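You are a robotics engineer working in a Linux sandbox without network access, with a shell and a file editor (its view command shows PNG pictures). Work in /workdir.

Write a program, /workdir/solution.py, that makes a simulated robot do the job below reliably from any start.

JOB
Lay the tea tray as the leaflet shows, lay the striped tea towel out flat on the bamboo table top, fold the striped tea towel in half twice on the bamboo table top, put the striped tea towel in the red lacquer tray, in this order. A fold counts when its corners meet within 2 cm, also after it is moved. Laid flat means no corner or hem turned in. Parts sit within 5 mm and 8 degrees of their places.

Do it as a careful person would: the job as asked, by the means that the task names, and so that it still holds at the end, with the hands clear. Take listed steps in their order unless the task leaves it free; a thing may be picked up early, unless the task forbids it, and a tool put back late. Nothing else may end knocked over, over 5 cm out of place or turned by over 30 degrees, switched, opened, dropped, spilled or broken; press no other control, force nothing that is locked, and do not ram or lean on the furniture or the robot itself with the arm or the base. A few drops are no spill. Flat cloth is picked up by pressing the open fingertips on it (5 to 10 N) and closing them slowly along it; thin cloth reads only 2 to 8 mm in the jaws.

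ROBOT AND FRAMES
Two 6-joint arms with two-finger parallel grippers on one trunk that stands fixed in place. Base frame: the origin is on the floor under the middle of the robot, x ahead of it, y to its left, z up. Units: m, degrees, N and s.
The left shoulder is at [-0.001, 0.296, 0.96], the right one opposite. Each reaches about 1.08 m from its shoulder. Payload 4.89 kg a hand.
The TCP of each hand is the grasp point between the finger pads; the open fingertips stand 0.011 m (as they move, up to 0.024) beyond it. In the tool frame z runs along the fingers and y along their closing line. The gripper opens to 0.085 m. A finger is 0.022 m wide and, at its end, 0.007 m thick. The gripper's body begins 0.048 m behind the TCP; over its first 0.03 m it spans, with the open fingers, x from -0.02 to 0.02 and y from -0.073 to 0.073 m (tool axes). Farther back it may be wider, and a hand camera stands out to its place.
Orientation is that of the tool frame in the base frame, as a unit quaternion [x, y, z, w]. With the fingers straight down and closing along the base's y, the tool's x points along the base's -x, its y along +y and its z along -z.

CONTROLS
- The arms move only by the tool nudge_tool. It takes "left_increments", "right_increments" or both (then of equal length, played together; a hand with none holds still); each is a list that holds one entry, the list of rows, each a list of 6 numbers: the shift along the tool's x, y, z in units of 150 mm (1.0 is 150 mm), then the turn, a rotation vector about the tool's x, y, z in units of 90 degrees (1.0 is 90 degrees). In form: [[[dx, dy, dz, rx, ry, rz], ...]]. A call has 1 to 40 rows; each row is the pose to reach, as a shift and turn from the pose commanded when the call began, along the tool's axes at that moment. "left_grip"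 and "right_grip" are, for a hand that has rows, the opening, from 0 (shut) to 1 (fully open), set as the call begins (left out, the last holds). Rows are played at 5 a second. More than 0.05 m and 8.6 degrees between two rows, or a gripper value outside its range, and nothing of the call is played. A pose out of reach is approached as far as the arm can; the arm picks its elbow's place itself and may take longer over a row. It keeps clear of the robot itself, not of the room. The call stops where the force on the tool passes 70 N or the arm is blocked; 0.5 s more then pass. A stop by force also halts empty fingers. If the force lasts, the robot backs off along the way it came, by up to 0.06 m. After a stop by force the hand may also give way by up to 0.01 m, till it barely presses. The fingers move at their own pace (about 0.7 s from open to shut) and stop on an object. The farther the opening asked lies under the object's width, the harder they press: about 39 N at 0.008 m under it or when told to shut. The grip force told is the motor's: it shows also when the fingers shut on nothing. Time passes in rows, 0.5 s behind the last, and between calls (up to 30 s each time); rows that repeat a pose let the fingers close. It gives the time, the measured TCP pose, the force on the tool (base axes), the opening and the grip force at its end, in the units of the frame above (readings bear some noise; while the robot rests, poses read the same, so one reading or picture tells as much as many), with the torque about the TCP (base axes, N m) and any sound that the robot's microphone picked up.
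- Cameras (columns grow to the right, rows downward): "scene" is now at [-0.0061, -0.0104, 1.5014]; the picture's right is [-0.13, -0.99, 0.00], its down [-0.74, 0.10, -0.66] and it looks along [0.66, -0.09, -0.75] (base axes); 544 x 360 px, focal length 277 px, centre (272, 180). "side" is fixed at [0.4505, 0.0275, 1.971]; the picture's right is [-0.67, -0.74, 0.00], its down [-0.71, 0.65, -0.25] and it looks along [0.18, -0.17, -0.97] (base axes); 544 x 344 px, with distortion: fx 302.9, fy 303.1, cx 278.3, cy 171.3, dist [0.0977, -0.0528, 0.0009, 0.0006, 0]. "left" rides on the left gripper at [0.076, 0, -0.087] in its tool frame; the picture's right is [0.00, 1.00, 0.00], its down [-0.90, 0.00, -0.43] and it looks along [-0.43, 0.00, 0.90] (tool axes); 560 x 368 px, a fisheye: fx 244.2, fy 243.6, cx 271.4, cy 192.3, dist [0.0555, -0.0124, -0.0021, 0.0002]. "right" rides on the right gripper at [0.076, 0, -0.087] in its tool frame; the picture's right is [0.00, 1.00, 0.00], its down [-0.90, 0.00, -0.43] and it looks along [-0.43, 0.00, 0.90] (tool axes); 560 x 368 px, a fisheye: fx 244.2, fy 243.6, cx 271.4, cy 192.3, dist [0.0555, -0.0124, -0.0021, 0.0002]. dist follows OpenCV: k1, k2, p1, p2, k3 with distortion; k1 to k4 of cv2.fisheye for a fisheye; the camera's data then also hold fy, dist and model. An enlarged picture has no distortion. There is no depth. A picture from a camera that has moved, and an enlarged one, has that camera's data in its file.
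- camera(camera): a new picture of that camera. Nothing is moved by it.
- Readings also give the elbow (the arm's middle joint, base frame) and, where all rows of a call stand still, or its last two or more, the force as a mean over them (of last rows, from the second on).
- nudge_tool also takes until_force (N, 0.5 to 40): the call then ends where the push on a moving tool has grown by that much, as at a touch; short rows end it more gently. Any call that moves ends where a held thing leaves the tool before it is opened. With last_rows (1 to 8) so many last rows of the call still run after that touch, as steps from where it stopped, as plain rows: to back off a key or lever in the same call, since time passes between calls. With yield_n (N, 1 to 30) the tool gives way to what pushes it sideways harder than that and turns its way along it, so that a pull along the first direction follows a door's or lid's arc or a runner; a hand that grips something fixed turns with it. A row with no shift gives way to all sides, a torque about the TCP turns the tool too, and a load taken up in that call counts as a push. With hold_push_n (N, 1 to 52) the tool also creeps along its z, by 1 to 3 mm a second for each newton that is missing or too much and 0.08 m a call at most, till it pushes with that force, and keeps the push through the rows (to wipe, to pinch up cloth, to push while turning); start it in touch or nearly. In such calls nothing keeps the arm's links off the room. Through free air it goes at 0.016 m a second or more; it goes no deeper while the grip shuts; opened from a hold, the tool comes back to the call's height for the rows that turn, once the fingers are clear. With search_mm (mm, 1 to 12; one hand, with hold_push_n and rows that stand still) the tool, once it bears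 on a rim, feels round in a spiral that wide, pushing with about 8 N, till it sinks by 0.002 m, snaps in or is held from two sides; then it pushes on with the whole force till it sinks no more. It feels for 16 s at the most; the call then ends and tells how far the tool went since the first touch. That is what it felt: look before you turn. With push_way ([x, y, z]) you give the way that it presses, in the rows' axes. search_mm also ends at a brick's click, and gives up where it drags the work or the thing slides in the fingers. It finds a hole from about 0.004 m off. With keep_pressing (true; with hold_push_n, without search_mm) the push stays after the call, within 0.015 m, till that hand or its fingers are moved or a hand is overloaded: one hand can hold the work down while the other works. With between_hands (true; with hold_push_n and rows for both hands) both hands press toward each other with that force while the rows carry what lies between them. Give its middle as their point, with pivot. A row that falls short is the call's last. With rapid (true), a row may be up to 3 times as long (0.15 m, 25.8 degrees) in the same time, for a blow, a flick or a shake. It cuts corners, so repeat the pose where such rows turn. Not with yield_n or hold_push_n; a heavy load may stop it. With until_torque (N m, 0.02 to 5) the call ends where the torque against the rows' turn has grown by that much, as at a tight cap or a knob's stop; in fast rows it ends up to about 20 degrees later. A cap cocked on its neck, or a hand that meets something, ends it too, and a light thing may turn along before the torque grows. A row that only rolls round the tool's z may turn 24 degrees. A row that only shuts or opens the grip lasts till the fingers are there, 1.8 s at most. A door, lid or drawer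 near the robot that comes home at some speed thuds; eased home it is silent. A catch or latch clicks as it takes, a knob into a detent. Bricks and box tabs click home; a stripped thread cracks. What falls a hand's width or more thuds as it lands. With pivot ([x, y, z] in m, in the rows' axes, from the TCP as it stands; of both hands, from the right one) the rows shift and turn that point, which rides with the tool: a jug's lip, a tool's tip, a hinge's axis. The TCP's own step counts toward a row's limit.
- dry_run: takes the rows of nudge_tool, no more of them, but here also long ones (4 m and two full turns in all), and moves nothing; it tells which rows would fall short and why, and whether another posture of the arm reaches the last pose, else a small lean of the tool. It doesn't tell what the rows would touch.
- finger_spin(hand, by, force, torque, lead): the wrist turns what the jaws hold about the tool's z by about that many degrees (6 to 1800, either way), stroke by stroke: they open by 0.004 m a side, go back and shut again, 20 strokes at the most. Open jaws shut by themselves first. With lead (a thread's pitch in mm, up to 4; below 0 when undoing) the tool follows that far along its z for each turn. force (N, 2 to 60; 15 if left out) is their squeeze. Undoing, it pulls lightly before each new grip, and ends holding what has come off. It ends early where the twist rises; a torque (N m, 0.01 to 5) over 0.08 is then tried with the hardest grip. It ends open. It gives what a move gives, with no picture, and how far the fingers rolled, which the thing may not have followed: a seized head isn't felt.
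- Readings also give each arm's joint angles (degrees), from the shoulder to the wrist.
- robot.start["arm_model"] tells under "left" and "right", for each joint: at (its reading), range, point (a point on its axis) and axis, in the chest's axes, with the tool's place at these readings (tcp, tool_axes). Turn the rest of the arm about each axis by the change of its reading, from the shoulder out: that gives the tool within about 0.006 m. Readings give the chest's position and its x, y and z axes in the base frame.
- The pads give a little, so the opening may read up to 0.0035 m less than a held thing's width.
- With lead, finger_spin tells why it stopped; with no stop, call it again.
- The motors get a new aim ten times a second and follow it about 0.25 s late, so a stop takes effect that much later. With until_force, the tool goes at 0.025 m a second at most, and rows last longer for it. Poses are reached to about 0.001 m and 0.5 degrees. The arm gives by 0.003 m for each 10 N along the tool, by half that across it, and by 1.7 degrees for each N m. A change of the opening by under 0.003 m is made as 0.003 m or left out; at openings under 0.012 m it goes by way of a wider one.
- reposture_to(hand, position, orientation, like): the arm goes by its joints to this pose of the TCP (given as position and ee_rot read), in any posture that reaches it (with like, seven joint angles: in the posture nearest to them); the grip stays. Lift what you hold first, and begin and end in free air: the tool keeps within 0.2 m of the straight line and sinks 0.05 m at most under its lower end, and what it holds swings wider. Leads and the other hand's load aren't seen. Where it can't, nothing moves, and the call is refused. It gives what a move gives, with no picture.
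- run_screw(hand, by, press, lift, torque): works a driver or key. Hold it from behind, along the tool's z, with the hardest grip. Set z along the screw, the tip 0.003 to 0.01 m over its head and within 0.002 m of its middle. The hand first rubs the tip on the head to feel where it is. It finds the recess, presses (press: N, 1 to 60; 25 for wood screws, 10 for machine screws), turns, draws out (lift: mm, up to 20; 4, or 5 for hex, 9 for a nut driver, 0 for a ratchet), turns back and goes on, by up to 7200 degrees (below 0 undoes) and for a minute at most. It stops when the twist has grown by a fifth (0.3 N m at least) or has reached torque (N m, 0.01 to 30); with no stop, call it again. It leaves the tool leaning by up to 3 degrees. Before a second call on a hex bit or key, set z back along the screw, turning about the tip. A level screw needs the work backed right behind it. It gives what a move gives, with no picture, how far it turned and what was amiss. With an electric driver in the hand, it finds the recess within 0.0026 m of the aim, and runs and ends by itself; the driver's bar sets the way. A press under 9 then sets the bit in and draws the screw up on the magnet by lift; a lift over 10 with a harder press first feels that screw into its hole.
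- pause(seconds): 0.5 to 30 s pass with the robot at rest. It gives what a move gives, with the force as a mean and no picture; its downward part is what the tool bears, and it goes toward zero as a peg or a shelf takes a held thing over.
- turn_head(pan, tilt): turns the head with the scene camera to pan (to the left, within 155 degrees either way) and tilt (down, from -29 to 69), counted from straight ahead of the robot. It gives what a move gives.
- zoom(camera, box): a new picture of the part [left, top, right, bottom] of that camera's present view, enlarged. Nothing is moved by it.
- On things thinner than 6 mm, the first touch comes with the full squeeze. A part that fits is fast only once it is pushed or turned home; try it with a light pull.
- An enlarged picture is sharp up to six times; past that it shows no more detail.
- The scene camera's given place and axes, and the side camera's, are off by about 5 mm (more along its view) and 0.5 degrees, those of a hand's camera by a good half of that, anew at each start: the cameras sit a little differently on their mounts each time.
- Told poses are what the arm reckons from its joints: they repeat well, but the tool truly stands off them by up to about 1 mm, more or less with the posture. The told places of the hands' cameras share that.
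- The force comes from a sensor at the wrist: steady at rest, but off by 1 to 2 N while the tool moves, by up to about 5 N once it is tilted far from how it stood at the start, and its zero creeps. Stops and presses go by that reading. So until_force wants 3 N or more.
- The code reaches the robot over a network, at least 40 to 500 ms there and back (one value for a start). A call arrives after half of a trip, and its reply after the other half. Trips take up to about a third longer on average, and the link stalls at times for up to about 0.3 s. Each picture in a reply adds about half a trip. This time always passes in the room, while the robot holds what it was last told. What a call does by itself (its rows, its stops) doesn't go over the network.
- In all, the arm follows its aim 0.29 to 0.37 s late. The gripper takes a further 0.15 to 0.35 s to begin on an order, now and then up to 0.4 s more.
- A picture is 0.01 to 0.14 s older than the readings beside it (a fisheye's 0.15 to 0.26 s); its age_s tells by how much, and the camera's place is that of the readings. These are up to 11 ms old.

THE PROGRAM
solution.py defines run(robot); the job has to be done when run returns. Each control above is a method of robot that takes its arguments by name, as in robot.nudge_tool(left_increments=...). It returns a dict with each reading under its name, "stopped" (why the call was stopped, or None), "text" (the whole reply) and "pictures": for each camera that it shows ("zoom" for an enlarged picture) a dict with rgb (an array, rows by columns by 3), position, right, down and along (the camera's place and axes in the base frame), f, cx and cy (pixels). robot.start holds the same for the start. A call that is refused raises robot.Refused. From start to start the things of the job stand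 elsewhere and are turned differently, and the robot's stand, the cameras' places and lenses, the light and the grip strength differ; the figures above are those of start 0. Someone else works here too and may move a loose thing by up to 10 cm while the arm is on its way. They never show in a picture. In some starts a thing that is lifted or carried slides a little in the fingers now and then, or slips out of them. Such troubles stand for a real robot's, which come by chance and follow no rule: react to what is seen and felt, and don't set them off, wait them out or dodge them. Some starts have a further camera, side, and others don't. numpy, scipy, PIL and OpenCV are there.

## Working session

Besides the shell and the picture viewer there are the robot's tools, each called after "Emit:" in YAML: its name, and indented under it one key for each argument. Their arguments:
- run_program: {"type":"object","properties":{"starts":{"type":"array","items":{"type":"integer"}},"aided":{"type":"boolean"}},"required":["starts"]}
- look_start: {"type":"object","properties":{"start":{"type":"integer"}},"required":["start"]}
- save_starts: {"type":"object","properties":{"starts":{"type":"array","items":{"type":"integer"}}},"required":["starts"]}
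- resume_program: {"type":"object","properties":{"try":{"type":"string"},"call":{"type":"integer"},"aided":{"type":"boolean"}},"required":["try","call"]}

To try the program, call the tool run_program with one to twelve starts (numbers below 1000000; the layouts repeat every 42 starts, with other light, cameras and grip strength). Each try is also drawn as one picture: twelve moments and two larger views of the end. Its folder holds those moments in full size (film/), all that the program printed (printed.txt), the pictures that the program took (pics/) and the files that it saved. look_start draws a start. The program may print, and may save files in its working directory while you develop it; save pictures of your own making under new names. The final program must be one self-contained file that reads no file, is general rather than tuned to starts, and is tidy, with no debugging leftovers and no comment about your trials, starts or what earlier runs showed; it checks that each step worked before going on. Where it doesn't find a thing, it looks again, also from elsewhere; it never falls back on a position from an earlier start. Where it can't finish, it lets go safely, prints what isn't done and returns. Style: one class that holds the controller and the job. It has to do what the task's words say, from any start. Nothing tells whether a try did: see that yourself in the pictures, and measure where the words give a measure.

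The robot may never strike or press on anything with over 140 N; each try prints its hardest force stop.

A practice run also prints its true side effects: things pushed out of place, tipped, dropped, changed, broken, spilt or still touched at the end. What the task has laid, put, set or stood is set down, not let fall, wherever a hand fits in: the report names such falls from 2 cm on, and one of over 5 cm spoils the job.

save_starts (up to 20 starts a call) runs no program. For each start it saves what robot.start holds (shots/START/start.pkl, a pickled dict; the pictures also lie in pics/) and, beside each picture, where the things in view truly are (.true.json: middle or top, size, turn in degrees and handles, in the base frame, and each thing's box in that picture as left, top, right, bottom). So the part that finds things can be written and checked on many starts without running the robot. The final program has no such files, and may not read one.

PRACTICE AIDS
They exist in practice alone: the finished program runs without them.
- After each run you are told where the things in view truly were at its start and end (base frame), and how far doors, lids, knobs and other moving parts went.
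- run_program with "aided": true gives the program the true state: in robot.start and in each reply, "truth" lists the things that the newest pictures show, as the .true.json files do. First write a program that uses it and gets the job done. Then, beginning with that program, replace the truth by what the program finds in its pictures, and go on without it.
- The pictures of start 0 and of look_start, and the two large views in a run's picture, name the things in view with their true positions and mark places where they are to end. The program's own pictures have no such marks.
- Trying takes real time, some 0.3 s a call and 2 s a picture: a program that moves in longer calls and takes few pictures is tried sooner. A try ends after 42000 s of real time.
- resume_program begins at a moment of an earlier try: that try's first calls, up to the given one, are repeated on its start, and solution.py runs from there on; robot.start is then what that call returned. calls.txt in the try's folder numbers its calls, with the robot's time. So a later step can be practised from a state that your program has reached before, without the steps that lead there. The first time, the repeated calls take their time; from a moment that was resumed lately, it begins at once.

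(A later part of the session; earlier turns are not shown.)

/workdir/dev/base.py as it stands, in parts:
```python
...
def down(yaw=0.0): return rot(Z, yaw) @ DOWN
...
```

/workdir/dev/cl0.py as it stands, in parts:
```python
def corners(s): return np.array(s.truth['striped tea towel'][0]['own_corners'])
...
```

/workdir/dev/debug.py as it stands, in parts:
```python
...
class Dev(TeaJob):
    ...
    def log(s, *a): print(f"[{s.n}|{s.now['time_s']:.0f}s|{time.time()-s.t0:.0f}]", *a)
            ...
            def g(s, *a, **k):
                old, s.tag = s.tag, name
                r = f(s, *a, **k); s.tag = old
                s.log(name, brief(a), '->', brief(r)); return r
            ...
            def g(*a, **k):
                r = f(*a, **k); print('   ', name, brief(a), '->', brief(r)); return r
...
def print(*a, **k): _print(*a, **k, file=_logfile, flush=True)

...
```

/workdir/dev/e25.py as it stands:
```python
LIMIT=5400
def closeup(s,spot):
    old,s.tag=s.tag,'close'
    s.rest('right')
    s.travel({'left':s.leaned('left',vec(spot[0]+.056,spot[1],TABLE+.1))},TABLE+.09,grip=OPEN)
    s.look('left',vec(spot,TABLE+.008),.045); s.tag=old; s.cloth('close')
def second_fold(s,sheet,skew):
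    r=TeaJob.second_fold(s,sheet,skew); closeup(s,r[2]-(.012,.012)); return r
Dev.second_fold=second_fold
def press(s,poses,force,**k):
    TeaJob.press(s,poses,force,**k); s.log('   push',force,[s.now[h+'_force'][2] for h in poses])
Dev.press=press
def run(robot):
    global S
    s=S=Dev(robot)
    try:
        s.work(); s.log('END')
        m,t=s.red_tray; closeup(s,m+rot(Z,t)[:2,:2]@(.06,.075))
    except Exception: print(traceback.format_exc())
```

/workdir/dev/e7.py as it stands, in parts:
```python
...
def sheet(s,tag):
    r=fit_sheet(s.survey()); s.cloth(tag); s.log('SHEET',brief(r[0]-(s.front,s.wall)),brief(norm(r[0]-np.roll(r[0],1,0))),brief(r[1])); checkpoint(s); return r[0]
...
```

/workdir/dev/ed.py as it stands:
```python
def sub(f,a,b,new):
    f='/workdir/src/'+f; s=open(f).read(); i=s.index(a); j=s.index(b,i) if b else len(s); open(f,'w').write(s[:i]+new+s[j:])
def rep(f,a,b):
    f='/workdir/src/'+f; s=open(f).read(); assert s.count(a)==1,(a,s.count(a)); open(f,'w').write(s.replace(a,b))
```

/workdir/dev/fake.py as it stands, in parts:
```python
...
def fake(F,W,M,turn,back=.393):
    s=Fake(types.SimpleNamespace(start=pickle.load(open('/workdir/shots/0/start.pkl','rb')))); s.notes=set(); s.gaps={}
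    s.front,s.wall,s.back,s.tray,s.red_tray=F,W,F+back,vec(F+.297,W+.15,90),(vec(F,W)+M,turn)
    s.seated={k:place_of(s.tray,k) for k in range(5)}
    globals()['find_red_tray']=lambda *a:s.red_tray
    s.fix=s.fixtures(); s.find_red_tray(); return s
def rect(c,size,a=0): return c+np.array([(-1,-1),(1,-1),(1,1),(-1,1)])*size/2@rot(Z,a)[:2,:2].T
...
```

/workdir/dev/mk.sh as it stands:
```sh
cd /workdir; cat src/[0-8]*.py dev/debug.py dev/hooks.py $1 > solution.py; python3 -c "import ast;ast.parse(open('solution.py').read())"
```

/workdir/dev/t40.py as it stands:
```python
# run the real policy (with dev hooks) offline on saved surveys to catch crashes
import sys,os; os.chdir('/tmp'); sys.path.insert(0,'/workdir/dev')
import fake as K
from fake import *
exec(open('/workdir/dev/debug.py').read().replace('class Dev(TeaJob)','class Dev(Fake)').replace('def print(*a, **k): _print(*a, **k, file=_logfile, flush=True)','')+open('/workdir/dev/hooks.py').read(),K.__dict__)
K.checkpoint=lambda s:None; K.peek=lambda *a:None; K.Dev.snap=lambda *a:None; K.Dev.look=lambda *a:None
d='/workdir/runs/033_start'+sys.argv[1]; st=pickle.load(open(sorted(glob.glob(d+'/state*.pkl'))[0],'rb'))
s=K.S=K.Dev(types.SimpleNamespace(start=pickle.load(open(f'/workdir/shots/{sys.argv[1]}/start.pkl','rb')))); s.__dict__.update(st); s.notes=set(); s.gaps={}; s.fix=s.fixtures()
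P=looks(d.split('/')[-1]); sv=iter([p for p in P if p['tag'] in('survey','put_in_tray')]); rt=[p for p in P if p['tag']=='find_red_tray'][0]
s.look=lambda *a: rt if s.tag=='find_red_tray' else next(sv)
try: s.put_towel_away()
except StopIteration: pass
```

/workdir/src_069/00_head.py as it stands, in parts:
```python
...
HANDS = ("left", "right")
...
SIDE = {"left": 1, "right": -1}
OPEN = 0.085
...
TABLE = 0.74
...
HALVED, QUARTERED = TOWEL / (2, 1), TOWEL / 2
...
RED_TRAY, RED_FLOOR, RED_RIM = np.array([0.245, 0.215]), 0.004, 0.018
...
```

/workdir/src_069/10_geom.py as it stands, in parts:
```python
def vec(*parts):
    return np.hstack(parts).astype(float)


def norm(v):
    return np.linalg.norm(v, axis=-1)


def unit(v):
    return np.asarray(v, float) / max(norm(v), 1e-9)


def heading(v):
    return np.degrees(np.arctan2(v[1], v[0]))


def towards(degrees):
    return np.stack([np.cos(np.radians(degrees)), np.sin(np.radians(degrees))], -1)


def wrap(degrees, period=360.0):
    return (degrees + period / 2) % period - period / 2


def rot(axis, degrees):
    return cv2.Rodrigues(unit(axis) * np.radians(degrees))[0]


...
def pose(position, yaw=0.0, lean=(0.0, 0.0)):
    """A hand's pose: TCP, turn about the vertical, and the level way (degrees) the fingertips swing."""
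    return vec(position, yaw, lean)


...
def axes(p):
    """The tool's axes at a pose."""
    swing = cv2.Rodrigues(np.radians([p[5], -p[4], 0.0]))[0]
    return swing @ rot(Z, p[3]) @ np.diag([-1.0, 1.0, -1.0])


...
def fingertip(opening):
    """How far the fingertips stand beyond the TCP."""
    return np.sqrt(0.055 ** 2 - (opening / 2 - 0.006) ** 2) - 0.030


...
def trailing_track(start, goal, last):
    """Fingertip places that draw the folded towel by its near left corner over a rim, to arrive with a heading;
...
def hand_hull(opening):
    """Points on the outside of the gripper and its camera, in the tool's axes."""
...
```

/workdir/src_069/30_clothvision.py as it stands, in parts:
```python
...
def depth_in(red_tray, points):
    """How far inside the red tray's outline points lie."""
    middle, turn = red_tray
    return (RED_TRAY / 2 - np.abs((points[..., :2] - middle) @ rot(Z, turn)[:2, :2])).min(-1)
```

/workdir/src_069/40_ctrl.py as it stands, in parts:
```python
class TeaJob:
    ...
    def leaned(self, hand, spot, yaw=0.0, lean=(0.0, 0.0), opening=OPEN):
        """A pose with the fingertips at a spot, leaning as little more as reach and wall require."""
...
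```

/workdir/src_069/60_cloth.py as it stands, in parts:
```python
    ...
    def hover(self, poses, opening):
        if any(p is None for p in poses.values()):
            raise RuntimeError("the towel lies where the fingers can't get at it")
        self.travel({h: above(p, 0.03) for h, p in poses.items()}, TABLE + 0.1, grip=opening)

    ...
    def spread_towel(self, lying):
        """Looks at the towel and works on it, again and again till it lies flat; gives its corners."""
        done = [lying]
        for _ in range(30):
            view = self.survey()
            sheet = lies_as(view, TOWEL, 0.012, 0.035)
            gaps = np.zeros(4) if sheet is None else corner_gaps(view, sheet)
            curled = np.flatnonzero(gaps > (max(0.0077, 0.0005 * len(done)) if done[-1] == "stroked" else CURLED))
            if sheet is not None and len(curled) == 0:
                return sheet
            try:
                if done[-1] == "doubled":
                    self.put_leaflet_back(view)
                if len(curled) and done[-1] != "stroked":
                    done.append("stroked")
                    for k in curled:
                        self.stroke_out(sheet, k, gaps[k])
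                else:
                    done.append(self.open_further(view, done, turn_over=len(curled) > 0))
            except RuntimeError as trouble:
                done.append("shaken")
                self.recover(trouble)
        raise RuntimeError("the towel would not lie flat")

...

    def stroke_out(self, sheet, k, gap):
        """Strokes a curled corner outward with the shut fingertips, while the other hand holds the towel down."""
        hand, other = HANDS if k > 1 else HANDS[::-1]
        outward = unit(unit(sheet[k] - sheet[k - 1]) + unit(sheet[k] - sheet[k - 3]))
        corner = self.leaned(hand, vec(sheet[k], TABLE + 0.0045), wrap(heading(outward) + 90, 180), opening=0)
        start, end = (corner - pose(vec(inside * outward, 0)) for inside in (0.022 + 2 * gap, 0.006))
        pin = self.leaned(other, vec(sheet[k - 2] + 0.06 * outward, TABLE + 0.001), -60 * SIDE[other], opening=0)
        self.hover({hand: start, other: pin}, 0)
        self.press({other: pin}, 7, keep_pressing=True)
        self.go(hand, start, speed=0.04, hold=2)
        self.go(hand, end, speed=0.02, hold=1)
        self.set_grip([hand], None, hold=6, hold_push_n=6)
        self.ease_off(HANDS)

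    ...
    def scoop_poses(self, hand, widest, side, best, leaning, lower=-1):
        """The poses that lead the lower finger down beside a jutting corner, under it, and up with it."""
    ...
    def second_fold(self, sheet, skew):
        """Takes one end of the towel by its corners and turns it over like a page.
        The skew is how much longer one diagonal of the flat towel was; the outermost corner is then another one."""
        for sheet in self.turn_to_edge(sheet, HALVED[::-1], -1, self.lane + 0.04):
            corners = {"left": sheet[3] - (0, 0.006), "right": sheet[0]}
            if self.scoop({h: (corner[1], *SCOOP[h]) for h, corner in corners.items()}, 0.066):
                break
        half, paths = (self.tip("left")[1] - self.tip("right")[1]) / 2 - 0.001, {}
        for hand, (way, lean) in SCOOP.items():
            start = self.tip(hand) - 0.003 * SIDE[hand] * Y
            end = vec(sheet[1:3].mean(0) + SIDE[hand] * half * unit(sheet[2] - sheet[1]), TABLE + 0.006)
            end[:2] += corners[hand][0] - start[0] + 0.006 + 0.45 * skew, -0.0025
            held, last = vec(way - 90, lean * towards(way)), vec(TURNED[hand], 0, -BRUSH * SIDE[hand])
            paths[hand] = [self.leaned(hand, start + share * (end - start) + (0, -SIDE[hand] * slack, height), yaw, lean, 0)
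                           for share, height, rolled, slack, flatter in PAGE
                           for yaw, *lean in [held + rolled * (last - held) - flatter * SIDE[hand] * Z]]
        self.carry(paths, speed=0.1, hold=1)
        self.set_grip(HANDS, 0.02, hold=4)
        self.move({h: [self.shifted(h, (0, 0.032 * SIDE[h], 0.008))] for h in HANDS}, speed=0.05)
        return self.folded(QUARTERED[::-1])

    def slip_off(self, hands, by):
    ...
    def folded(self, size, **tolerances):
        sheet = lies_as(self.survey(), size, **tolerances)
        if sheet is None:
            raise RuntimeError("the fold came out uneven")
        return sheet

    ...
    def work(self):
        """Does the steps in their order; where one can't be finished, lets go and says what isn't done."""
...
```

```bash
cd /workdir/dev; cat > p_tmp.py <<'EOF'
from ed import *
sub('60_cloth.py','    def stroke_out(self','        self.hover({hand: start, other: pin}, 0)','''    def stroke_out(self, sheet, k, length, folded=False):
        """Strokes a corner outward with the shut fingertips, while the other hand holds the towel down."""
        hand, other = HANDS if k > 1 else HANDS[::-1]
        top, inset, lean = (TABLE + 0.0045, 0.04, 15) if folded else (TABLE + 0.001, 0.06, 0)
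        outward = unit(unit(sheet[k] - sheet[k - 1]) + unit(sheet[k] - sheet[k - 3]))
        corner = self.leaned(hand, vec(sheet[k], top + 0.0035), wrap(heading(outward) + 90, 180), opening=0)
        start, end = (corner - pose(vec(inside * outward, 0)) for inside in (length, 0.006))
        pin = self.leaned(other, vec(sheet[k - 2] + inset * outward, top), -60 * SIDE[other], lean * outward, 0)
''')
rep('60_cloth.py','self.stroke_out(sheet, k, gaps[k])','self.stroke_out(sheet, k, 0.022 + 2 * gaps[k])')
rep('60_cloth.py','''0.008))] for h in HANDS}, speed=0.05)
        return self.folded(QUARTERED[::-1])''','''0.008))] for h in HANDS}, speed=0.05)
        self.stroke_out(self.folded(QUARTERED[::-1], blunt=(0.013, 0.016, 0.025, 0.013)), 2, 0.052, folded=True)
        return self.folded(QUARTERED[::-1])''')
rep('60_cloth.py','''turns it over like a page.
''','''turns it over like a page, then smooths the loose corners.
''')
EOF
python3 p_tmp.py; cat fake.py | head -60; cat t32.py
```

```text
exec(open('/workdir/dev/util.py').read())
exec(compile(''.join(open(f).read() for f in sorted(glob.glob('/workdir/src/[4-8]*.py'))),'job','exec'))
import types,traceback
class Fake(TeaJob):
    def play(s,rows,grip=None,**o):
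        s.now=dict(s.now); who=[f.name for f in traceback.extract_stack() if f.filename=='job'][:2]
        for k in list(range(0,len(next(iter(rows.values()))),3))+[-1]:
            for h,P in rows.items():
                j=s.posture(h,P[k])
                if j is None:
                    j=s.joints(h)
                    s.notes.add((h,*who,str((P[k]-vec(s.front,s.lane,TABLE,0,0,0)).round(2).tolist())))
                J=np.array(s.now[h+'_joint angles']); J[s.arm[h]['keep']]=j
                s.now.update({h+'_position':P[k][:3],h+'_ee_rot':Rotation.from_matrix(axes(P[k])).as_quat(),h+'_joint angles':J})
                if grip is not None: s.now[h+'_gripper_width']=max(grip,.003)
            B=[np.vstack([arm_balls(s.arm[h],s.joints(h)),np.c_[s.frame(h)[0]+hand_hull(s.opening(h))@s.frame(h)[1].T,np.zeros(len(hand_hull(0)))]]) for h in HANDS]
            for h,b in zip(HANDS,B):
                m,t=s.red_tray; over=(np.abs((b[:,:2]-m)@rot(Z,t)[:2,:2])<RED_TRAY/2+.003).all(1); b=b[norm(b[:,:3]-s.tip(h))>.0]
                far=norm(b[:,:3]-s.tip(h))>.06; top=np.maximum(TABLE+.018*over,map_height(s.fix,b[:,:3]))
                c=(np.hypot(np.maximum(s.front-b[:,0],0),np.maximum(b[:,2]-top,0))-b[:,3])[far].min()
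                w=forward(s.arm[h],s.joints(h))[2][4]
                if w[0]<.25 and w[2]<.865: s.gaps[('body',h,*who)]=min(round(w[2],3),s.gaps.get(('body',h,*who),1))
                w=s.wall_room(h,s.at(h),s.opening(h))
                if w is not None and w<.012: s.gaps[('wall',h,*who)]=min(round(w,3),s.gaps.get(('wall',h,*who),1))
                if c<.015: s.gaps[('room',h,*who)]=min(round(c,3),s.gaps.get(('room',h,*who),1))
            g=(norm(B[0][:,None,:3]-B[1][None,:,:3])-B[0][:,3:]-B[1][:,3]).min()
            if g<.012: s.gaps[tuple(who)]=min(round(g,3),s.gaps.get(tuple(who),1))
    def look(s,*a): return None
def fake(F,W,M,turn,back=.393):
    s=Fake(types.SimpleNamespace(start=pickle.load(open('/workdir/shots/0/start.pkl','rb')))); s.notes=set(); s.gaps={}
    s.front,s.wall,s.back,s.tray,s.red_tray=F,W,F+back,vec(F+.297,W+.15,90),(vec(F,W)+M,turn)
    s.seated={k:place_of(s.tray,k) for k in range(5)}
    globals()['find_red_tray']=lambda *a:s.red_tray
    s.fix=s.fixtures(); s.find_red_tray(); return s
def rect(c,size,a=0): return c+np.array([(-1,-1),(1,-1),(1,1),(-1,1)])*size/2@rot(Z,a)[:2,:2].T
def one(a):
    s=fake(*a); F=s.front; c=rect(vec(F+.198,s.lane),TOWEL); out=[]
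    def t(name,f):
        try: r=f(); return r
        except RuntimeError as e: out.append((name,str(e)))
    for w,idx in ((-X,(3,0)),(X,(2,1))):
        ends={h:(c[i],-SIDE[h]*Y[:2],-w[:2]) for h,i in zip(HANDS,idx)}
        y=t('edge',lambda:s.take_edge(ends)); out.append([s.at(h)[3:].round().tolist() for h in HANDS])
        if y: t('lay',lambda:(s.lay_flat if w[0]<0 else s.draw_over_edge)(y))
        t('look',lambda:s.look_down(vec(F+.2,s.lane+.03),.47,.31))
    s.take_edge({h:(c[i],-SIDE[h]*Y[:2],X[:2]) for h,i in zip(HANDS,(3,0))}); t('doubled',s.lay_doubled)
    for k in range(4): t('stroke',lambda:s.stroke_out(c,k)); out.append(s.at('left' if k>1 else 'right')[3:].round().tolist())
    nxt=iter([rect(vec(F+.195,s.lane+.045),TOWEL/(1,2)),rect(vec(F+.18,s.lane+.02),TOWEL/2),rect(s.red_tray[0]-.235*towards(a[3]+90),TOWEL[::-1]/2,a[3])])
    s.folded=lambda size:(s.look_down(vec(F+.2,s.lane+.03),.47,.31),next(nxt))[1]
    s.look_down(vec(F+.2,s.lane+.03),.47,.31)
    globals()['towel_view']=globals()['lies_as']=lambda *a:1
    t('fold',lambda:s.put_in_tray(s.fold_across(s.fold_lengthwise(c))))
    for h in HANDS: s.rest(h)
    return a,out,s.notes,s.gaps
if __name__=='__main__':
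    import multiprocessing as mp
    A=[(F,W,M,t) for F,W in ((.335,-.585),(.535,-.69)) for M,t in (((.31,.8),-5),((.23,.76),-24))]
    for r in mp.Pool(2).imap(one,A): print(str(r).replace('np.float64','').replace('.0,',',').replace('.0]',']'))
from fake import *
import fake as K
def two(a):
    s=fake(*a); F=s.front; c=rect(vec(F+.198,s.lane),TOWEL); out=None
    look=lambda:s.look_down(vec(F+.2,s.lane+.03),.47,.31); s.survey=look
    nxt=iter([rect(vec(F+.12,s.lane),HALVED),rect(vec(F+.17,s.lane+.04),HALVED[::-1]),rect(vec(F+.128,s.lane+.04),HALVED[::-1]),rect(vec(F+.2,s.lane+.04),QUARTERED[::-1]),rect(vec(F+.17,s.lane),QUARTERED),rect(vec(F+.068,s.lane),QUARTERED)])
    s.folded=lambda *a,**k:(look(),next(nxt))[1]; look()
    last=iter([rect(s.red_tray[0]-(.03,.03),QUARTERED[::-1],a[3]),rect(s.red_tray[0],QUARTERED[::-1],a[3])])
    K.towel_view=lambda *a,**k:1; K.lies_as=lambda *a,**k:next(last)
    ends=[]; so=s.slip_off
    s.slip_off=lambda h,by:(ends.append(s.at('left')[3:].round().tolist()),so(h,by))
    try:
        for k in range(4): s.stroke_out(c,k,.012); look()
        s.put_in_tray(s.second_fold(s.first_fold(c),.01))
    except RuntimeError as e: out=traceback.format_exc()[-400:]
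    return a,out,s.notes,s.gaps,ends[-1:]
if __name__=='__main__':
    import multiprocessing as mp
    for r in mp.Pool(2).imap(two,[(.335,-.585,(.15,.765),0),(.535,-.69,(.3,.76),-19),(.335,-.69,(.23,.76),-24),(.535,-.585,(.15,.79),-5),(.38,-.585,(.31,.8),18),(.38,-.64,(.14,.75),2),(.485,-.64,(.3,.76),-3),(.535,-.635,(.3,.8),18)]): print(str(r).replace('np.float64','').replace('.0,',',').replace('.0]',']'))
```

```bash
cd /workdir/dev; python3 - <<'EOF'
s=open('t32.py').read()
s=s.replace("rect(vec(F+.2,s.lane+.04),QUARTERED[::-1]),","rect(vec(F+.2,s.lane+.04),QUARTERED[::-1]),rect(vec(F+.2,s.lane+.04),QUARTERED[::-1]),").replace("s.stroke_out(c,k,.012)","s.stroke_out(c,k,.046)")
open('t32.py','w').write(s)
EOF
time python3 t32.py | cut -c1-700
```

```text
((0.335, -0.585, (0.15, 0.765), 0), None, set(), {('room', 'right', 'second_fold', 'scoop'): (0.004), ('room', 'left', 'second_fold', 'scoop'): (0.002), ('room', 'left', 'put_in_tray', 'scoop'): (0.012), ('room', 'left', 'put_in_tray', 'settle_in_tray'): (0.014)}, [[-56, -29, -20]])
((0.535, -0.69, (0.3, 0.76), -19), None, set(), {('room', 'right', 'second_fold', 'scoop'): (0.002), ('room', 'left', 'second_fold', 'scoop'): (0.002), ('room', 'left', 'put_in_tray', 'carry'): (0.0), ('room', 'left', 'put_in_tray', 'slip_off'): (0.0), ('room', 'left', 'put_in_tray', 'settle_in_tray'): (0.003)}, [[-61, -7, -25]])
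((0.335, -0.69, (0.23, 0.76), -24), None, set(), {('room', 'right', 'second_fold', 'scoop'): (0.004), ('room', 'left', 'second_fold', 'scoop'): (0.002), ('room', 'left', 'put_in_tray', 'carry'): (0.005), ('room', 'left', 'put_in_tray', 'slip_off'): (0.002), ('room', 'left', 'put_in_tray', 'settle_in_tray'): (0.014)}, [[-66, -32, -14]])
((0.535, -0.585, (0.15, 0.79), -5), None, set(), {('room', 'right', 'second_fold', 'scoop'): (0.002), ('room', 'left', 'second_fold', 'scoop'): (0.002), ('room', 'left', 'put_in_tray', 'settle_in_tray'): (0.014)}, [[-47, -26, -24]])
((0.38, -0.585, (0.31, 0.8), 18), None, set(), {('room', 'right', 'second_fold', 'scoop'): (0.002), ('room', 'left', 'second_fold', 'scoop'): (0.002), ('room', 'left', 'put_in_tray', 'scoop'): (0.015), ('room', 'left', 'put_in_tray', 'carry'): (0.0), ('room', 'left', 'put_in_tray', 'slip_off'): (0.001)}, [[-36, -20, -28]])
((0.38, -0.64, (0.14, 0.75), 2), None, set(), {('room', 'right', 'second_fold', 'scoop'): (0.002), ('room', 'left', 'second_fold', 'scoop'): (0.002), ('room', 'left', 'put_in_tray', 'scoop'): (0.012), ('room', 'left', 'put_in_tray', 'settle_in_tray'): (0.014)}, [[-54, -28, -20]])
((0.485, -0.64, (0.3, 0.76), -3), None, set(), {('room', 'right', 'second_fold', 'scoop'): (0.002), ('room', 'left', 'second_fold', 'scoop'): (0.002), ('room', 'left', 'put_in_tray', 'carry'): (0.0), ('room', 'left', 'put_in_tray', 'slip_off'): (0.0), ('room', 'left', 'put_in_tray', 'settle_in_tray'): (0.0)}, [[-46, -25, -25]])
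((0.535, -0.635, (0.3, 0.8), 18), None, set(), {('room', 'right', 'second_fold', 'scoop'): (0.002), ('room', 'left', 'second_fold', 'scoop'): (0.002)}, [[-27, -16, -31]])
real	0m24.844s
user	0m47.232s
sys	0m1.233s
```

```bash
cd /workdir/dev; cat > t90.py <<'EOF'
# clearance of the hand over the tray's rim and the table for flatter leans in the tray step
from fake import *
for F,W,M,t in [(.335,-.585,(.15,.765),0),(.535,-.69,(.3,.76),-19),(.335,-.69,(.23,.76),-24),(.535,-.585,(.15,.79),-5),(.38,-.585,(.31,.8),18),(.535,-.635,(.3,.8),18)]:
    s=fake(F,W,M,t); P=s.scoop_poses('left',OPEN,s.lane+.089,-45,40,1); p=P[-1]
    tip=p[:3]+fingertip(0)*axes(p)[:,2]; middle,turn=s.red_tray
    yaw,goal=p[3],vec(middle,TABLE)+rot(Z,turn)@(0.05,0.068,0.013)
    spots,swings=min((trailing_track(tip,goal,turn+way) for way in range(38,58,2)),key=lambda track:abs(track[1][-1]-turn+87))
    out=[]
    for lean in (35,40,45,50,55):
        path=[s.leaned('left',spot,yaw+sw,lean*towards(yaw+sw-90),0) for spot,sw in zip(spots,swings)]
        c=[];g=[]
        for q in path:
            for o in (0.008,):
                h=q[:3]+hand_hull(o)@axes(q).T; d=depth_in(s.red_tray,h); over=(d>-.004)&(d<.012)
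                c.append((h[over,2]-TABLE-RED_RIM).min(initial=1)); far=hand_hull(o)[:,2]<-.015; g.append((h[far,2]-TABLE).min())
        out.append((lean,round(1000*min(c)),round(1000*min(g)),int(max(abs(norm(q[4:])-lean) for q in path)),round(1000*(path[-1][2]+fingertip(0)*axes(path[-1])[2,2]-TABLE))))
    print(F,M,t,p[3:].round(),out)
EOF
python3 t90.py
```

```text
0.335 (0.15, 0.765) 0 [ 33.  22. -34.] [(35, 9, 30, 0, 17), (40, 8, 26, 0, 17), (45, 5, 23, 0, 18), (50, 2, 23, 4, 18), (55, 0, 18, 9, 19)]
0.535 (0.3, 0.76) -19 [ 45.  28. -28.] [(35, 11, 30, 8, 19), (40, 11, 26, 9, 19), (45, 10, 23, 11, 20), (50, 9, 18, 12, 21), (55, 8, 11, 13, 21)]
0.335 (0.23, 0.76) -24 [ 45.  25. -25.] [(35, 9, 30, 0, 17), (40, 7, 26, 0, 17), (45, 5, 23, 0, 18), (50, 2, 22, 4, 18), (55, 0, 18, 9, 19)]
0.535 (0.15, 0.79) -5 [ 45.  28. -28.] [(35, 6, 30, 0, 17), (40, 6, 26, 0, 17), (45, 5, 23, 0, 18), (50, 2, 18, 0, 18), (55, 0, 11, 0, 19)]
0.38 (0.31, 0.8) 18 [ 37.  24. -32.] [(35, 12, 30, 0, 17), (40, 12, 26, 0, 17), (45, 5, 23, 0, 18), (50, 2, 23, 4, 18), (55, 0, 6, 9, 19)]
0.535 (0.3, 0.8) 18 [ 45.  28. -28.] [(35, 9, 30, 2, 17), (40, 7, 26, 3, 17), (45, 5, 23, 5, 18), (50, 2, 18, 5, 18), (55, 1, 11, 6, 19)]
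```

```bash
cd /workdir; sh dev/mk.sh dev/e25.py; python3 dev/t40.py 29 | tail -1; cat > dev/e30.py <<'EOF'
LIMIT=2500
def run(robot):
    global S
    s=S=Dev(robot)
    try:
        s.work(); s.log('END')
    except Exception: print(traceback.format_exc())
EOF
sh dev/mk.sh dev/e30.py
```

```text
[113|0s|13] put_towel_down [] -> None
```

Emit:
run_program:
  starts: [463,464,469,472,473,478,479,480,483,487,489,492]
  aided: true

```text
start 463: the program ran to its end; ended at 876 s after 358 calls; force stops 0; side effects: none; picture: runs/074_start463/film.png
truly, at the start (base frame, m): clay teapot middle [0.612, -0.509, 0.767], turned -91.0 degrees; teapot lid middle [0.52, -0.518, 0.754], turned 174.0 degrees; small tea cup middle [0.673, -0.272, 0.756], turned -68.0 degrees; small tea cup middle [0.524, -0.298, 0.756], turned -47.0 degrees; small tea cup middle [0.537, -0.39, 0.756], turned 178.0 degrees; striped tea towel middle [0.709, -0.121, 0.761], its own corners [[0.694, -0.012, 0.741], [0.674, -0.131, 0.741], [0.745, -0.236, 0.741], [0.816, -0.028, 0.752]], 24% lying open; bamboo table top top [0.784, -0.12, 0.74], turned -90.0 degrees; towel tray top [0.741, 0.211, 0.744], turned -95.0 degrees; red lacquer tray middle [0.741, 0.211, 0.749], turned -95.0 degrees; tea tray middle [0.734, -0.435, 0.751], turned -90.0 degrees
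truly, at the end (base frame, m): clay teapot middle [0.734, -0.494, 0.785], turned -89.0 degrees; teapot lid middle [0.734, -0.493, 0.82], turned 174.0 degrees; small tea cup middle [0.76, -0.387, 0.774], turned -69.0 degrees; small tea cup middle [0.699, -0.356, 0.774], turned -47.0 degrees; small tea cup middle [0.7, -0.419, 0.774], turned 178.0 degrees; striped tea towel middle [0.741, 0.214, 0.749], its own corners [[0.817, 0.286, 0.745], [0.813, 0.288, 0.747], [0.819, 0.293, 0.753], [0.817, 0.295, 0.754]], 26% lying open; bamboo table top top [0.784, -0.12, 0.74], turned -90.0 degrees; towel tray top [0.742, 0.211, 0.744], turned -95.0 degrees; tea tray middle [0.734, -0.435, 0.751], turned -90.0 degrees; red lacquer tray middle [0.742, 0.211, 0.749], turned -95.0 degrees

start 464: the program ran to its end; ended at 952 s after 354 calls; force stops 0; side effects: none; picture: runs/074_start464/film.png
truly, at the start (base frame, m): clay teapot middle [0.604, -0.493, 0.767], turned -87.0 degrees; teapot lid middle [0.5, -0.543, 0.754], turned -34.0 degrees; small tea cup middle [0.503, -0.316, 0.756], turned -95.0 degrees; small tea cup middle [0.572, -0.366, 0.756], turned -180.0 degrees; small tea cup middle [0.616, -0.247, 0.756], turned -159.0 degrees; striped tea towel middle [0.78, -0.132, 0.759], its own corners [[0.768, -0.011, 0.741], [0.74, -0.129, 0.742], [0.78, -0.25, 0.741], [0.836, -0.078, 0.76]], 22% lying open; bamboo table top top [0.784, -0.12, 0.74], turned -90.0 degrees; towel tray top [0.639, 0.199, 0.744], turned -103.0 degrees; red lacquer tray middle [0.639, 0.199, 0.749], turned -103.0 degrees; tea tray middle [0.734, -0.435, 0.751], turned -90.0 degrees
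truly, at the end (base frame, m): clay teapot middle [0.735, -0.494, 0.785], turned -90.0 degrees; teapot lid middle [0.736, -0.495, 0.82], turned -34.0 degrees; small tea cup middle [0.701, -0.357, 0.774], turned -95.0 degrees; small tea cup middle [0.76, -0.387, 0.774], turned -179.0 degrees; small tea cup middle [0.7, -0.419, 0.774], turned -167.0 degrees; striped tea towel middle [0.525, -0.188, 0.748], its own corners [[0.449, -0.312, 0.746], [0.641, -0.147, 0.741], [0.509, 0.035, 0.75], [0.586, -0.215, 0.741]], 38% lying open; bamboo table top top [0.784, -0.12, 0.74], turned -90.0 degrees; towel tray top [0.639, 0.199, 0.744], turned -103.0 degrees; red lacquer tray middle [0.639, 0.199, 0.749], turned -103.0 degrees

start 469: the program ran to its end; ended at 653 s after 272 calls; force stops 0; side effects: none; picture: runs/074_start469/film.png
truly, at the start (base frame, m): clay teapot middle [0.611, -0.482, 0.767], turned -93.0 degrees; teapot lid middle [0.523, -0.516, 0.754], turned 176.0 degrees; small tea cup middle [0.523, -0.408, 0.756], turned 121.0 degrees; small tea cup middle [0.594, -0.199, 0.756], turned -47.0 degrees; small tea cup middle [0.571, -0.313, 0.756], turned -130.0 degrees; striped tea towel middle [0.741, -0.169, 0.759], its own corners [[0.749, -0.056, 0.741], [0.702, -0.162, 0.741], [0.732, -0.285, 0.741], [0.846, -0.081, 0.741]], 27% lying open; bamboo table top top [0.784, -0.12, 0.74], turned -90.0 degrees; towel tray top [0.665, 0.193, 0.744], turned -81.0 degrees; red lacquer tray middle [0.665, 0.193, 0.749], turned -81.0 degrees; tea tray middle [0.734, -0.435, 0.751], turned -90.0 degrees
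truly, at the end (base frame, m): clay teapot middle [0.734, -0.495, 0.785], turned -90.0 degrees; teapot lid middle [0.734, -0.494, 0.82], turned 176.0 degrees; small tea cup middle [0.7, -0.419, 0.774], turned 120.0 degrees; small tea cup middle [0.699, -0.357, 0.774], turned -45.0 degrees; small tea cup middle [0.76, -0.388, 0.774], turned -130.0 degrees; striped tea towel middle [0.676, 0.192, 0.748], its own corners [[0.72, 0.294, 0.751], [0.722, 0.294, 0.748], [0.723, 0.288, 0.747], [0.72, 0.284, 0.745]], 26% lying open; bamboo table top top [0.784, -0.12, 0.74], turned -90.0 degrees; towel tray top [0.665, 0.193, 0.744], turned -81.0 degrees; red lacquer tray middle [0.665, 0.193, 0.749], turned -81.0 degrees; tea tray middle [0.734, -0.435, 0.751], turned -90.0 degrees

start 472: the program ran to its end; ended at 876 s after 330 calls; force stops 0; side effects: none; picture: runs/074_start472/film.png
truly, at the start (base frame, m): clay teapot middle [0.588, -0.505, 0.767], turned -95.0 degrees; teapot lid middle [0.584, -0.177, 0.754], turned 152.0 degrees; small tea cup middle [0.484, -0.36, 0.756], turned -58.0 degrees; small tea cup middle [0.478, -0.531, 0.756], turned -94.0 degrees; small tea cup middle [0.648, -0.265, 0.756], turned -70.0 degrees; striped tea towel middle [0.736, -0.092, 0.759], its own corners [[0.753, 0.025, 0.741], [0.695, -0.087, 0.741], [0.733, -0.199, 0.741], [0.859, -0.025, 0.741]], 26% lying open; bamboo table top top [0.784, -0.12, 0.74], turned -90.0 degrees; towel tray top [0.689, 0.199, 0.744], turned -96.0 degrees; red lacquer tray middle [0.689, 0.199, 0.749], turned -96.0 degrees
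truly, at the end (base frame, m): clay teapot middle [0.735, -0.493, 0.785], turned -89.0 degrees; teapot lid middle [0.735, -0.493, 0.82], turned 152.0 degrees; small tea cup middle [0.701, -0.418, 0.774], turned -59.0 degrees; small tea cup middle [0.702, -0.357, 0.774], turned -63.0 degrees; small tea cup middle [0.76, -0.386, 0.774], turned -70.0 degrees; striped tea towel middle [0.694, 0.206, 0.748], its own corners [[0.769, 0.281, 0.746], [0.766, 0.28, 0.745], [0.772, 0.285, 0.751], [0.771, 0.286, 0.746]], 26% lying open; bamboo table top top [0.784, -0.12, 0.74], turned -90.0 degrees; towel tray top [0.689, 0.199, 0.744], turned -96.0 degrees; red lacquer tray middle [0.689, 0.199, 0.749], turned -96.0 degrees; tea tray middle [0.734, -0.435, 0.751], turned -90.0 degrees

start 473: the program ran to its end; ended at 625 s after 278 calls; force stops 0; side effects: none; picture: runs/074_start473/film.png
truly, at the start (base frame, m): clay teapot middle [0.569, -0.492, 0.767], turned -92.0 degrees; teapot lid middle [0.475, -0.537, 0.754], turned 150.0 degrees; small tea cup middle [0.521, -0.37, 0.756], turned -5.0 degrees; small tea cup middle [0.493, -0.226, 0.756], turned -169.0 degrees; small tea cup middle [0.609, -0.314, 0.756], turned -73.0 degrees; striped tea towel middle [0.639, -0.099, 0.761], its own corners [[0.674, 0.008, 0.741], [0.6, -0.09, 0.741], [0.616, -0.218, 0.741], [0.745, -0.041, 0.741]], 24% lying open; bamboo table top top [0.784, -0.12, 0.74], turned -90.0 degrees; towel tray top [0.645, 0.168, 0.744], turned -83.0 degrees; red lacquer tray middle [0.645, 0.168, 0.749], turned -83.0 degrees
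truly, at the end (base frame, m): clay teapot middle [0.734, -0.495, 0.785], turned -90.0 degrees; teapot lid middle [0.734, -0.495, 0.82], turned 150.0 degrees; small tea cup middle [0.701, -0.419, 0.774], turned -5.0 degrees; small tea cup middle [0.701, -0.357, 0.774], turned -170.0 degrees; small tea cup middle [0.76, -0.388, 0.774], turned -73.0 degrees; striped tea towel middle [0.652, 0.168, 0.748], its own corners [[0.706, 0.264, 0.746], [0.7, 0.261, 0.745], [0.705, 0.255, 0.766], [0.708, 0.263, 0.748]], 26% lying open; bamboo table top top [0.784, -0.12, 0.74], turned -90.0 degrees; towel tray top [0.645, 0.168, 0.744], turned -83.0 degrees; red lacquer tray middle [0.645, 0.168, 0.749], turned -83.0 degrees; tea tray middle [0.734, -0.435, 0.751], turned -90.0 degrees

start 478: the program ran to its end; ended at 1098 s after 490 calls; force stops 0; side effects: none; picture: runs/074_start478/film.png
truly, at the start (base frame, m): clay teapot middle [0.594, -0.468, 0.767], turned -88.0 degrees; teapot lid middle [0.497, -0.507, 0.754], turned -124.0 degrees; small tea cup middle [0.496, -0.425, 0.756], turned -100.0 degrees; small tea cup middle [0.528, -0.216, 0.756], turned -176.0 degrees; small tea cup middle [0.685, -0.263, 0.756], turned 53.0 degrees; striped tea towel middle [0.694, -0.056, 0.761], its own corners [[0.688, 0.055, 0.741], [0.654, -0.061, 0.742], [0.687, -0.172, 0.741], [0.7, 0.007, 0.77]], 19% lying open; bamboo table top top [0.784, -0.12, 0.74], turned -90.0 degrees; towel tray top [0.66, 0.197, 0.744], turned -88.0 degrees; red lacquer tray middle [0.66, 0.197, 0.749], turned -88.0 degrees
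truly, at the end (base frame, m): clay teapot middle [0.733, -0.494, 0.785], turned -91.0 degrees; teapot lid middle [0.733, -0.494, 0.82], turned -124.0 degrees; small tea cup middle [0.76, -0.387, 0.774], turned -100.0 degrees; small tea cup middle [0.7, -0.355, 0.774], turned -176.0 degrees; small tea cup middle [0.7, -0.418, 0.774], turned 51.0 degrees; striped tea towel middle [0.668, 0.194, 0.749], its own corners [[0.724, 0.278, 0.77], [0.727, 0.281, 0.764], [0.725, 0.283, 0.764], [0.716, 0.273, 0.745]], 26% lying open; bamboo table top top [0.784, -0.12, 0.74], turned -90.0 degrees; towel tray top [0.66, 0.197, 0.744], turned -88.0 degrees; red lacquer tray middle [0.66, 0.197, 0.749], turned -88.0 degrees; tea tray middle [0.734, -0.435, 0.751], turned -90.0 degrees

start 479: the program ran to its end; ended at 905 s after 386 calls; force stops 0; side effects: none; picture: runs/074_start479/film.png
truly, at the start (base frame, m): clay teapot middle [0.679, -0.556, 0.767], turned -101.0 degrees; teapot lid middle [0.583, -0.567, 0.754], turned 85.0 degrees; small tea cup middle [0.581, -0.428, 0.756], turned 78.0 degrees; small tea cup middle [0.705, -0.418, 0.756], turned 106.0 degrees; small tea cup middle [0.616, -0.323, 0.756], turned -90.0 degrees; striped tea towel middle [0.746, -0.121, 0.76], its own corners [[0.762, -0.004, 0.741], [0.703, -0.107, 0.742], [0.754, -0.238, 0.741], [0.842, -0.033, 0.76]], 23% lying open; bamboo table top top [0.884, -0.17, 0.74], turned -90.0 degrees; towel tray top [0.793, 0.146, 0.744], turned -102.0 degrees; red lacquer tray middle [0.793, 0.146, 0.749], turned -102.0 degrees
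truly, at the end (base frame, m): clay teapot middle [0.833, -0.545, 0.785], turned -90.0 degrees; teapot lid middle [0.833, -0.543, 0.82], turned 85.0 degrees; small tea cup middle [0.8, -0.469, 0.774], turned 79.0 degrees; small tea cup middle [0.859, -0.438, 0.774], turned 107.0 degrees; small tea cup middle [0.8, -0.405, 0.774], turned -90.0 degrees; striped tea towel middle [0.795, 0.144, 0.748], its own corners [[0.881, 0.209, 0.745], [0.877, 0.211, 0.753], [0.88, 0.214, 0.757], [0.877, 0.216, 0.757]], 26% lying open; bamboo table top top [0.884, -0.17, 0.74], turned -90.0 degrees; towel tray top [0.793, 0.146, 0.744], turned -102.0 degrees; red lacquer tray middle [0.793, 0.146, 0.749], turned -102.0 degrees; tea tray middle [0.834, -0.485, 0.751], turned -90.0 degrees

start 480: the program ran to its end; ended at 664 s after 288 calls; force stops 0; side effects: none; picture: runs/074_start480/film.png
truly, at the start (base frame, m): clay teapot middle [0.608, -0.544, 0.767], turned -95.0 degrees; teapot lid middle [0.492, -0.556, 0.754], turned -85.0 degrees; small tea cup middle [0.489, -0.401, 0.756], turned -76.0 degrees; small tea cup middle [0.57, -0.404, 0.756], turned 63.0 degrees; small tea cup middle [0.529, -0.31, 0.756], turned -56.0 degrees; striped tea towel middle [0.745, -0.158, 0.762], its own corners [[0.713, -0.049, 0.741], [0.713, -0.17, 0.742], [0.782, -0.264, 0.741], [0.757, -0.107, 0.767]], 20% lying open; bamboo table top top [0.784, -0.17, 0.74], turned -90.0 degrees; towel tray top [0.626, 0.116, 0.744], turned -81.0 degrees; red lacquer tray middle [0.626, 0.116, 0.749], turned -81.0 degrees; tea tray middle [0.734, -0.485, 0.751], turned -90.0 degrees
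truly, at the end (base frame, m): clay teapot middle [0.735, -0.544, 0.785], turned -89.0 degrees; teapot lid middle [0.734, -0.545, 0.82], turned -85.0 degrees; small tea cup middle [0.7, -0.467, 0.774], turned -75.0 degrees; small tea cup middle [0.759, -0.438, 0.774], turned 62.0 degrees; small tea cup middle [0.702, -0.407, 0.774], turned -55.0 degrees; striped tea towel middle [0.626, 0.122, 0.748], its own corners [[0.684, 0.212, 0.745], [0.679, 0.212, 0.752], [0.684, 0.214, 0.755], [0.678, 0.215, 0.756]], 26% lying open; bamboo table top top [0.784, -0.17, 0.74], turned -90.0 degrees; towel tray top [0.626, 0.116, 0.744], turned -81.0 degrees; red lacquer tray middle [0.626, 0.116, 0.749], turned -81.0 degrees; tea tray middle [0.734, -0.485, 0.751], turned -90.0 degrees

start 483: the program ran to its end; ended at 991 s after 427 calls; force stops 2, the hardest at 127 N; side effects: none; picture: runs/074_start483/film.png
truly, at the start (base frame, m): clay teapot middle [0.506, -0.584, 0.767], turned -85.0 degrees; teapot lid middle [0.388, -0.628, 0.754], turned -166.0 degrees; small tea cup middle [0.395, -0.541, 0.756], turned -163.0 degrees; small tea cup middle [0.419, -0.426, 0.756], turned 107.0 degrees; small tea cup middle [0.521, -0.302, 0.756], turned -112.0 degrees; striped tea towel middle [0.554, -0.164, 0.76], its own corners [[0.584, -0.063, 0.741], [0.518, -0.162, 0.741], [0.547, -0.278, 0.741], [0.66, -0.087, 0.741]], 23% lying open; bamboo table top top [0.684, -0.22, 0.74], turned -90.0 degrees; towel tray top [0.555, 0.069, 0.744], turned -98.0 degrees; red lacquer tray middle [0.555, 0.069, 0.749], turned -98.0 degrees; tea tray middle [0.634, -0.535, 0.751], turned -90.0 degrees; leaflet middle [0.843, -0.333, 0.873], turned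 -84.0 degrees
truly, at the end (base frame, m): clay teapot middle [0.634, -0.595, 0.785], turned -90.0 degrees; teapot lid middle [0.633, -0.593, 0.82], turned -165.0 degrees; small tea cup middle [0.66, -0.487, 0.774], turned -164.0 degrees; small tea cup middle [0.601, -0.519, 0.774], turned 107.0 degrees; small tea cup middle [0.601, -0.457, 0.774], turned -83.0 degrees; striped tea towel middle [0.548, -0.18, 0.745], its own corners [[0.609, -0.093, 0.741], [0.604, -0.092, 0.742], [0.615, -0.093, 0.745], [0.607, -0.088, 0.753]], 26% lying open; bamboo table top top [0.684, -0.22, 0.74], turned -90.0 degrees; towel tray top [0.555, 0.069, 0.744], turned -98.0 degrees; red lacquer tray middle [0.555, 0.069, 0.749], turned -98.0 degrees; leaflet middle [0.843, -0.333, 0.873], turned -84.0 degrees

start 487: the program ran to its end; ended at 730 s after 287 calls; force stops 0; side effects: none; picture: runs/074_start487/film.png
truly, at the start (base frame, m): clay teapot middle [0.596, -0.448, 0.767], turned -88.0 degrees; teapot lid middle [0.491, -0.518, 0.754], turned -165.0 degrees; small tea cup middle [0.504, -0.354, 0.756], turned 172.0 degrees; small tea cup middle [0.482, -0.188, 0.756], turned 104.0 degrees; small tea cup middle [0.697, -0.261, 0.756], turned 10.0 degrees; striped tea towel middle [0.764, -0.144, 0.761], its own corners [[0.746, -0.033, 0.741], [0.727, -0.151, 0.741], [0.804, -0.243, 0.741], [0.865, -0.068, 0.763]], 23% lying open; bamboo table top top [0.784, -0.12, 0.74], turned -90.0 degrees; towel tray top [0.656, 0.184, 0.744], turned -107.0 degrees; red lacquer tray middle [0.656, 0.184, 0.749], turned -107.0 degrees; tea tray middle [0.734, -0.435, 0.751], turned -90.0 degrees
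truly, at the end (base frame, m): clay teapot middle [0.733, -0.494, 0.785], turned -90.0 degrees; teapot lid middle [0.733, -0.494, 0.82], turned -166.0 degrees; small tea cup middle [0.701, -0.419, 0.774], turned 170.0 degrees; small tea cup middle [0.7, -0.355, 0.774], turned 104.0 degrees; small tea cup middle [0.759, -0.387, 0.774], turned 10.0 degrees; striped tea towel middle [0.659, 0.186, 0.748], its own corners [[0.754, 0.242, 0.747], [0.746, 0.243, 0.745], [0.747, 0.244, 0.758], [0.748, 0.245, 0.749]], 26% lying open; bamboo table top top [0.784, -0.12, 0.74], turned -90.0 degrees; towel tray top [0.656, 0.184, 0.744], turned -107.0 degrees; red lacquer tray middle [0.656, 0.184, 0.749], turned -107.0 degrees; tea tray middle [0.734, -0.435, 0.751], turned -90.0 degrees

start 489: the program ran to its end; ended at 326 s after 118 calls; force stops 0; side effects: none; picture: runs/074_start489/film.png
truly, at the start (base frame, m): clay teapot middle [0.587, -0.589, 0.767], turned -121.0 degrees; teapot lid middle [0.465, -0.662, 0.754], turned -166.0 degrees; small tea cup middle [0.48, -0.55, 0.756], turned 99.0 degrees; small tea cup middle [0.543, -0.259, 0.756], turned 128.0 degrees; small tea cup middle [0.591, -0.427, 0.756], turned 79.0 degrees; striped tea towel middle [0.683, -0.184, 0.76], its own corners [[0.679, -0.062, 0.741], [0.641, -0.175, 0.741], [0.681, -0.297, 0.741], [0.739, -0.103, 0.761]], 25% lying open; bamboo table top top [0.784, -0.22, 0.74], turned -90.0 degrees; towel tray top [0.666, 0.101, 0.744], turned -99.0 degrees; red lacquer tray middle [0.666, 0.101, 0.749], turned -99.0 degrees; tea tray middle [0.734, -0.535, 0.751], turned -90.0 degrees
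truly, at the end (base frame, m): clay teapot middle [0.734, -0.595, 0.785], turned -89.0 degrees; teapot lid middle [0.466, -0.675, 0.754], turned -161.0 degrees; small tea cup middle [0.48, -0.55, 0.756], turned 99.0 degrees; small tea cup middle [0.543, -0.259, 0.756], turned 128.0 degrees; small tea cup middle [0.591, -0.427, 0.756], turned 79.0 degrees; striped tea towel middle [0.683, -0.184, 0.76], its own corners [[0.679, -0.062, 0.741], [0.641, -0.175, 0.741], [0.681, -0.297, 0.741], [0.739, -0.103, 0.761]], 25% lying open; bamboo table top top [0.784, -0.22, 0.74], turned -90.0 degrees; towel tray top [0.666, 0.101, 0.744], turned -99.0 degrees; red lacquer tray middle [0.666, 0.101, 0.749], turned -99.0 degrees; tea tray middle [0.734, -0.535, 0.751], turned -90.0 degrees

start 492: the program ran to its end; ended at 892 s after 370 calls; force stops 0; side effects: none; picture: runs/074_start492/film.png
truly, at the start (base frame, m): clay teapot middle [0.591, -0.499, 0.767], turned -91.0 degrees; teapot lid middle [0.506, -0.329, 0.754], turned -140.0 degrees; small tea cup middle [0.567, -0.203, 0.756], turned -98.0 degrees; small tea cup middle [0.667, -0.26, 0.756], turned -20.0 degrees; small tea cup middle [0.479, -0.495, 0.756], turned 4.0 degrees; striped tea towel middle [0.734, -0.082, 0.762], its own corners [[0.687, 0.036, 0.741], [0.693, -0.09, 0.741], [0.764, -0.177, 0.741], [0.78, -0.009, 0.759]], 21% lying open; bamboo table top top [0.784, -0.12, 0.74], turned -90.0 degrees; towel tray top [0.622, 0.188, 0.744], turned -72.0 degrees; red lacquer tray middle [0.622, 0.188, 0.749], turned -72.0 degrees; tea tray middle [0.734, -0.435, 0.751], turned -90.0 degrees
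truly, at the end (base frame, m): clay teapot middle [0.736, -0.494, 0.785], turned -90.0 degrees; teapot lid middle [0.736, -0.494, 0.82], turned -141.0 degrees; small tea cup middle [0.7, -0.355, 0.774], turned -97.0 degrees; small tea cup middle [0.76, -0.387, 0.774], turned -20.0 degrees; small tea cup middle [0.701, -0.418, 0.774], turned 34.0 degrees; striped tea towel middle [0.637, -0.13, 0.742], its own corners [[0.814, 0.019, 0.749], [0.474, -0.003, 0.751], [0.465, -0.283, 0.741], [0.817, -0.27, 0.742]], 98% lying open; bamboo table top top [0.784, -0.12, 0.74], turned -90.0 degrees; towel tray top [0.622, 0.188, 0.744], turned -72.0 degrees; red lacquer tray middle [0.622, 0.188, 0.749], turned -72.0 degrees; leaflet middle [0.945, -0.265, 0.873], turned -89.0 degrees
```

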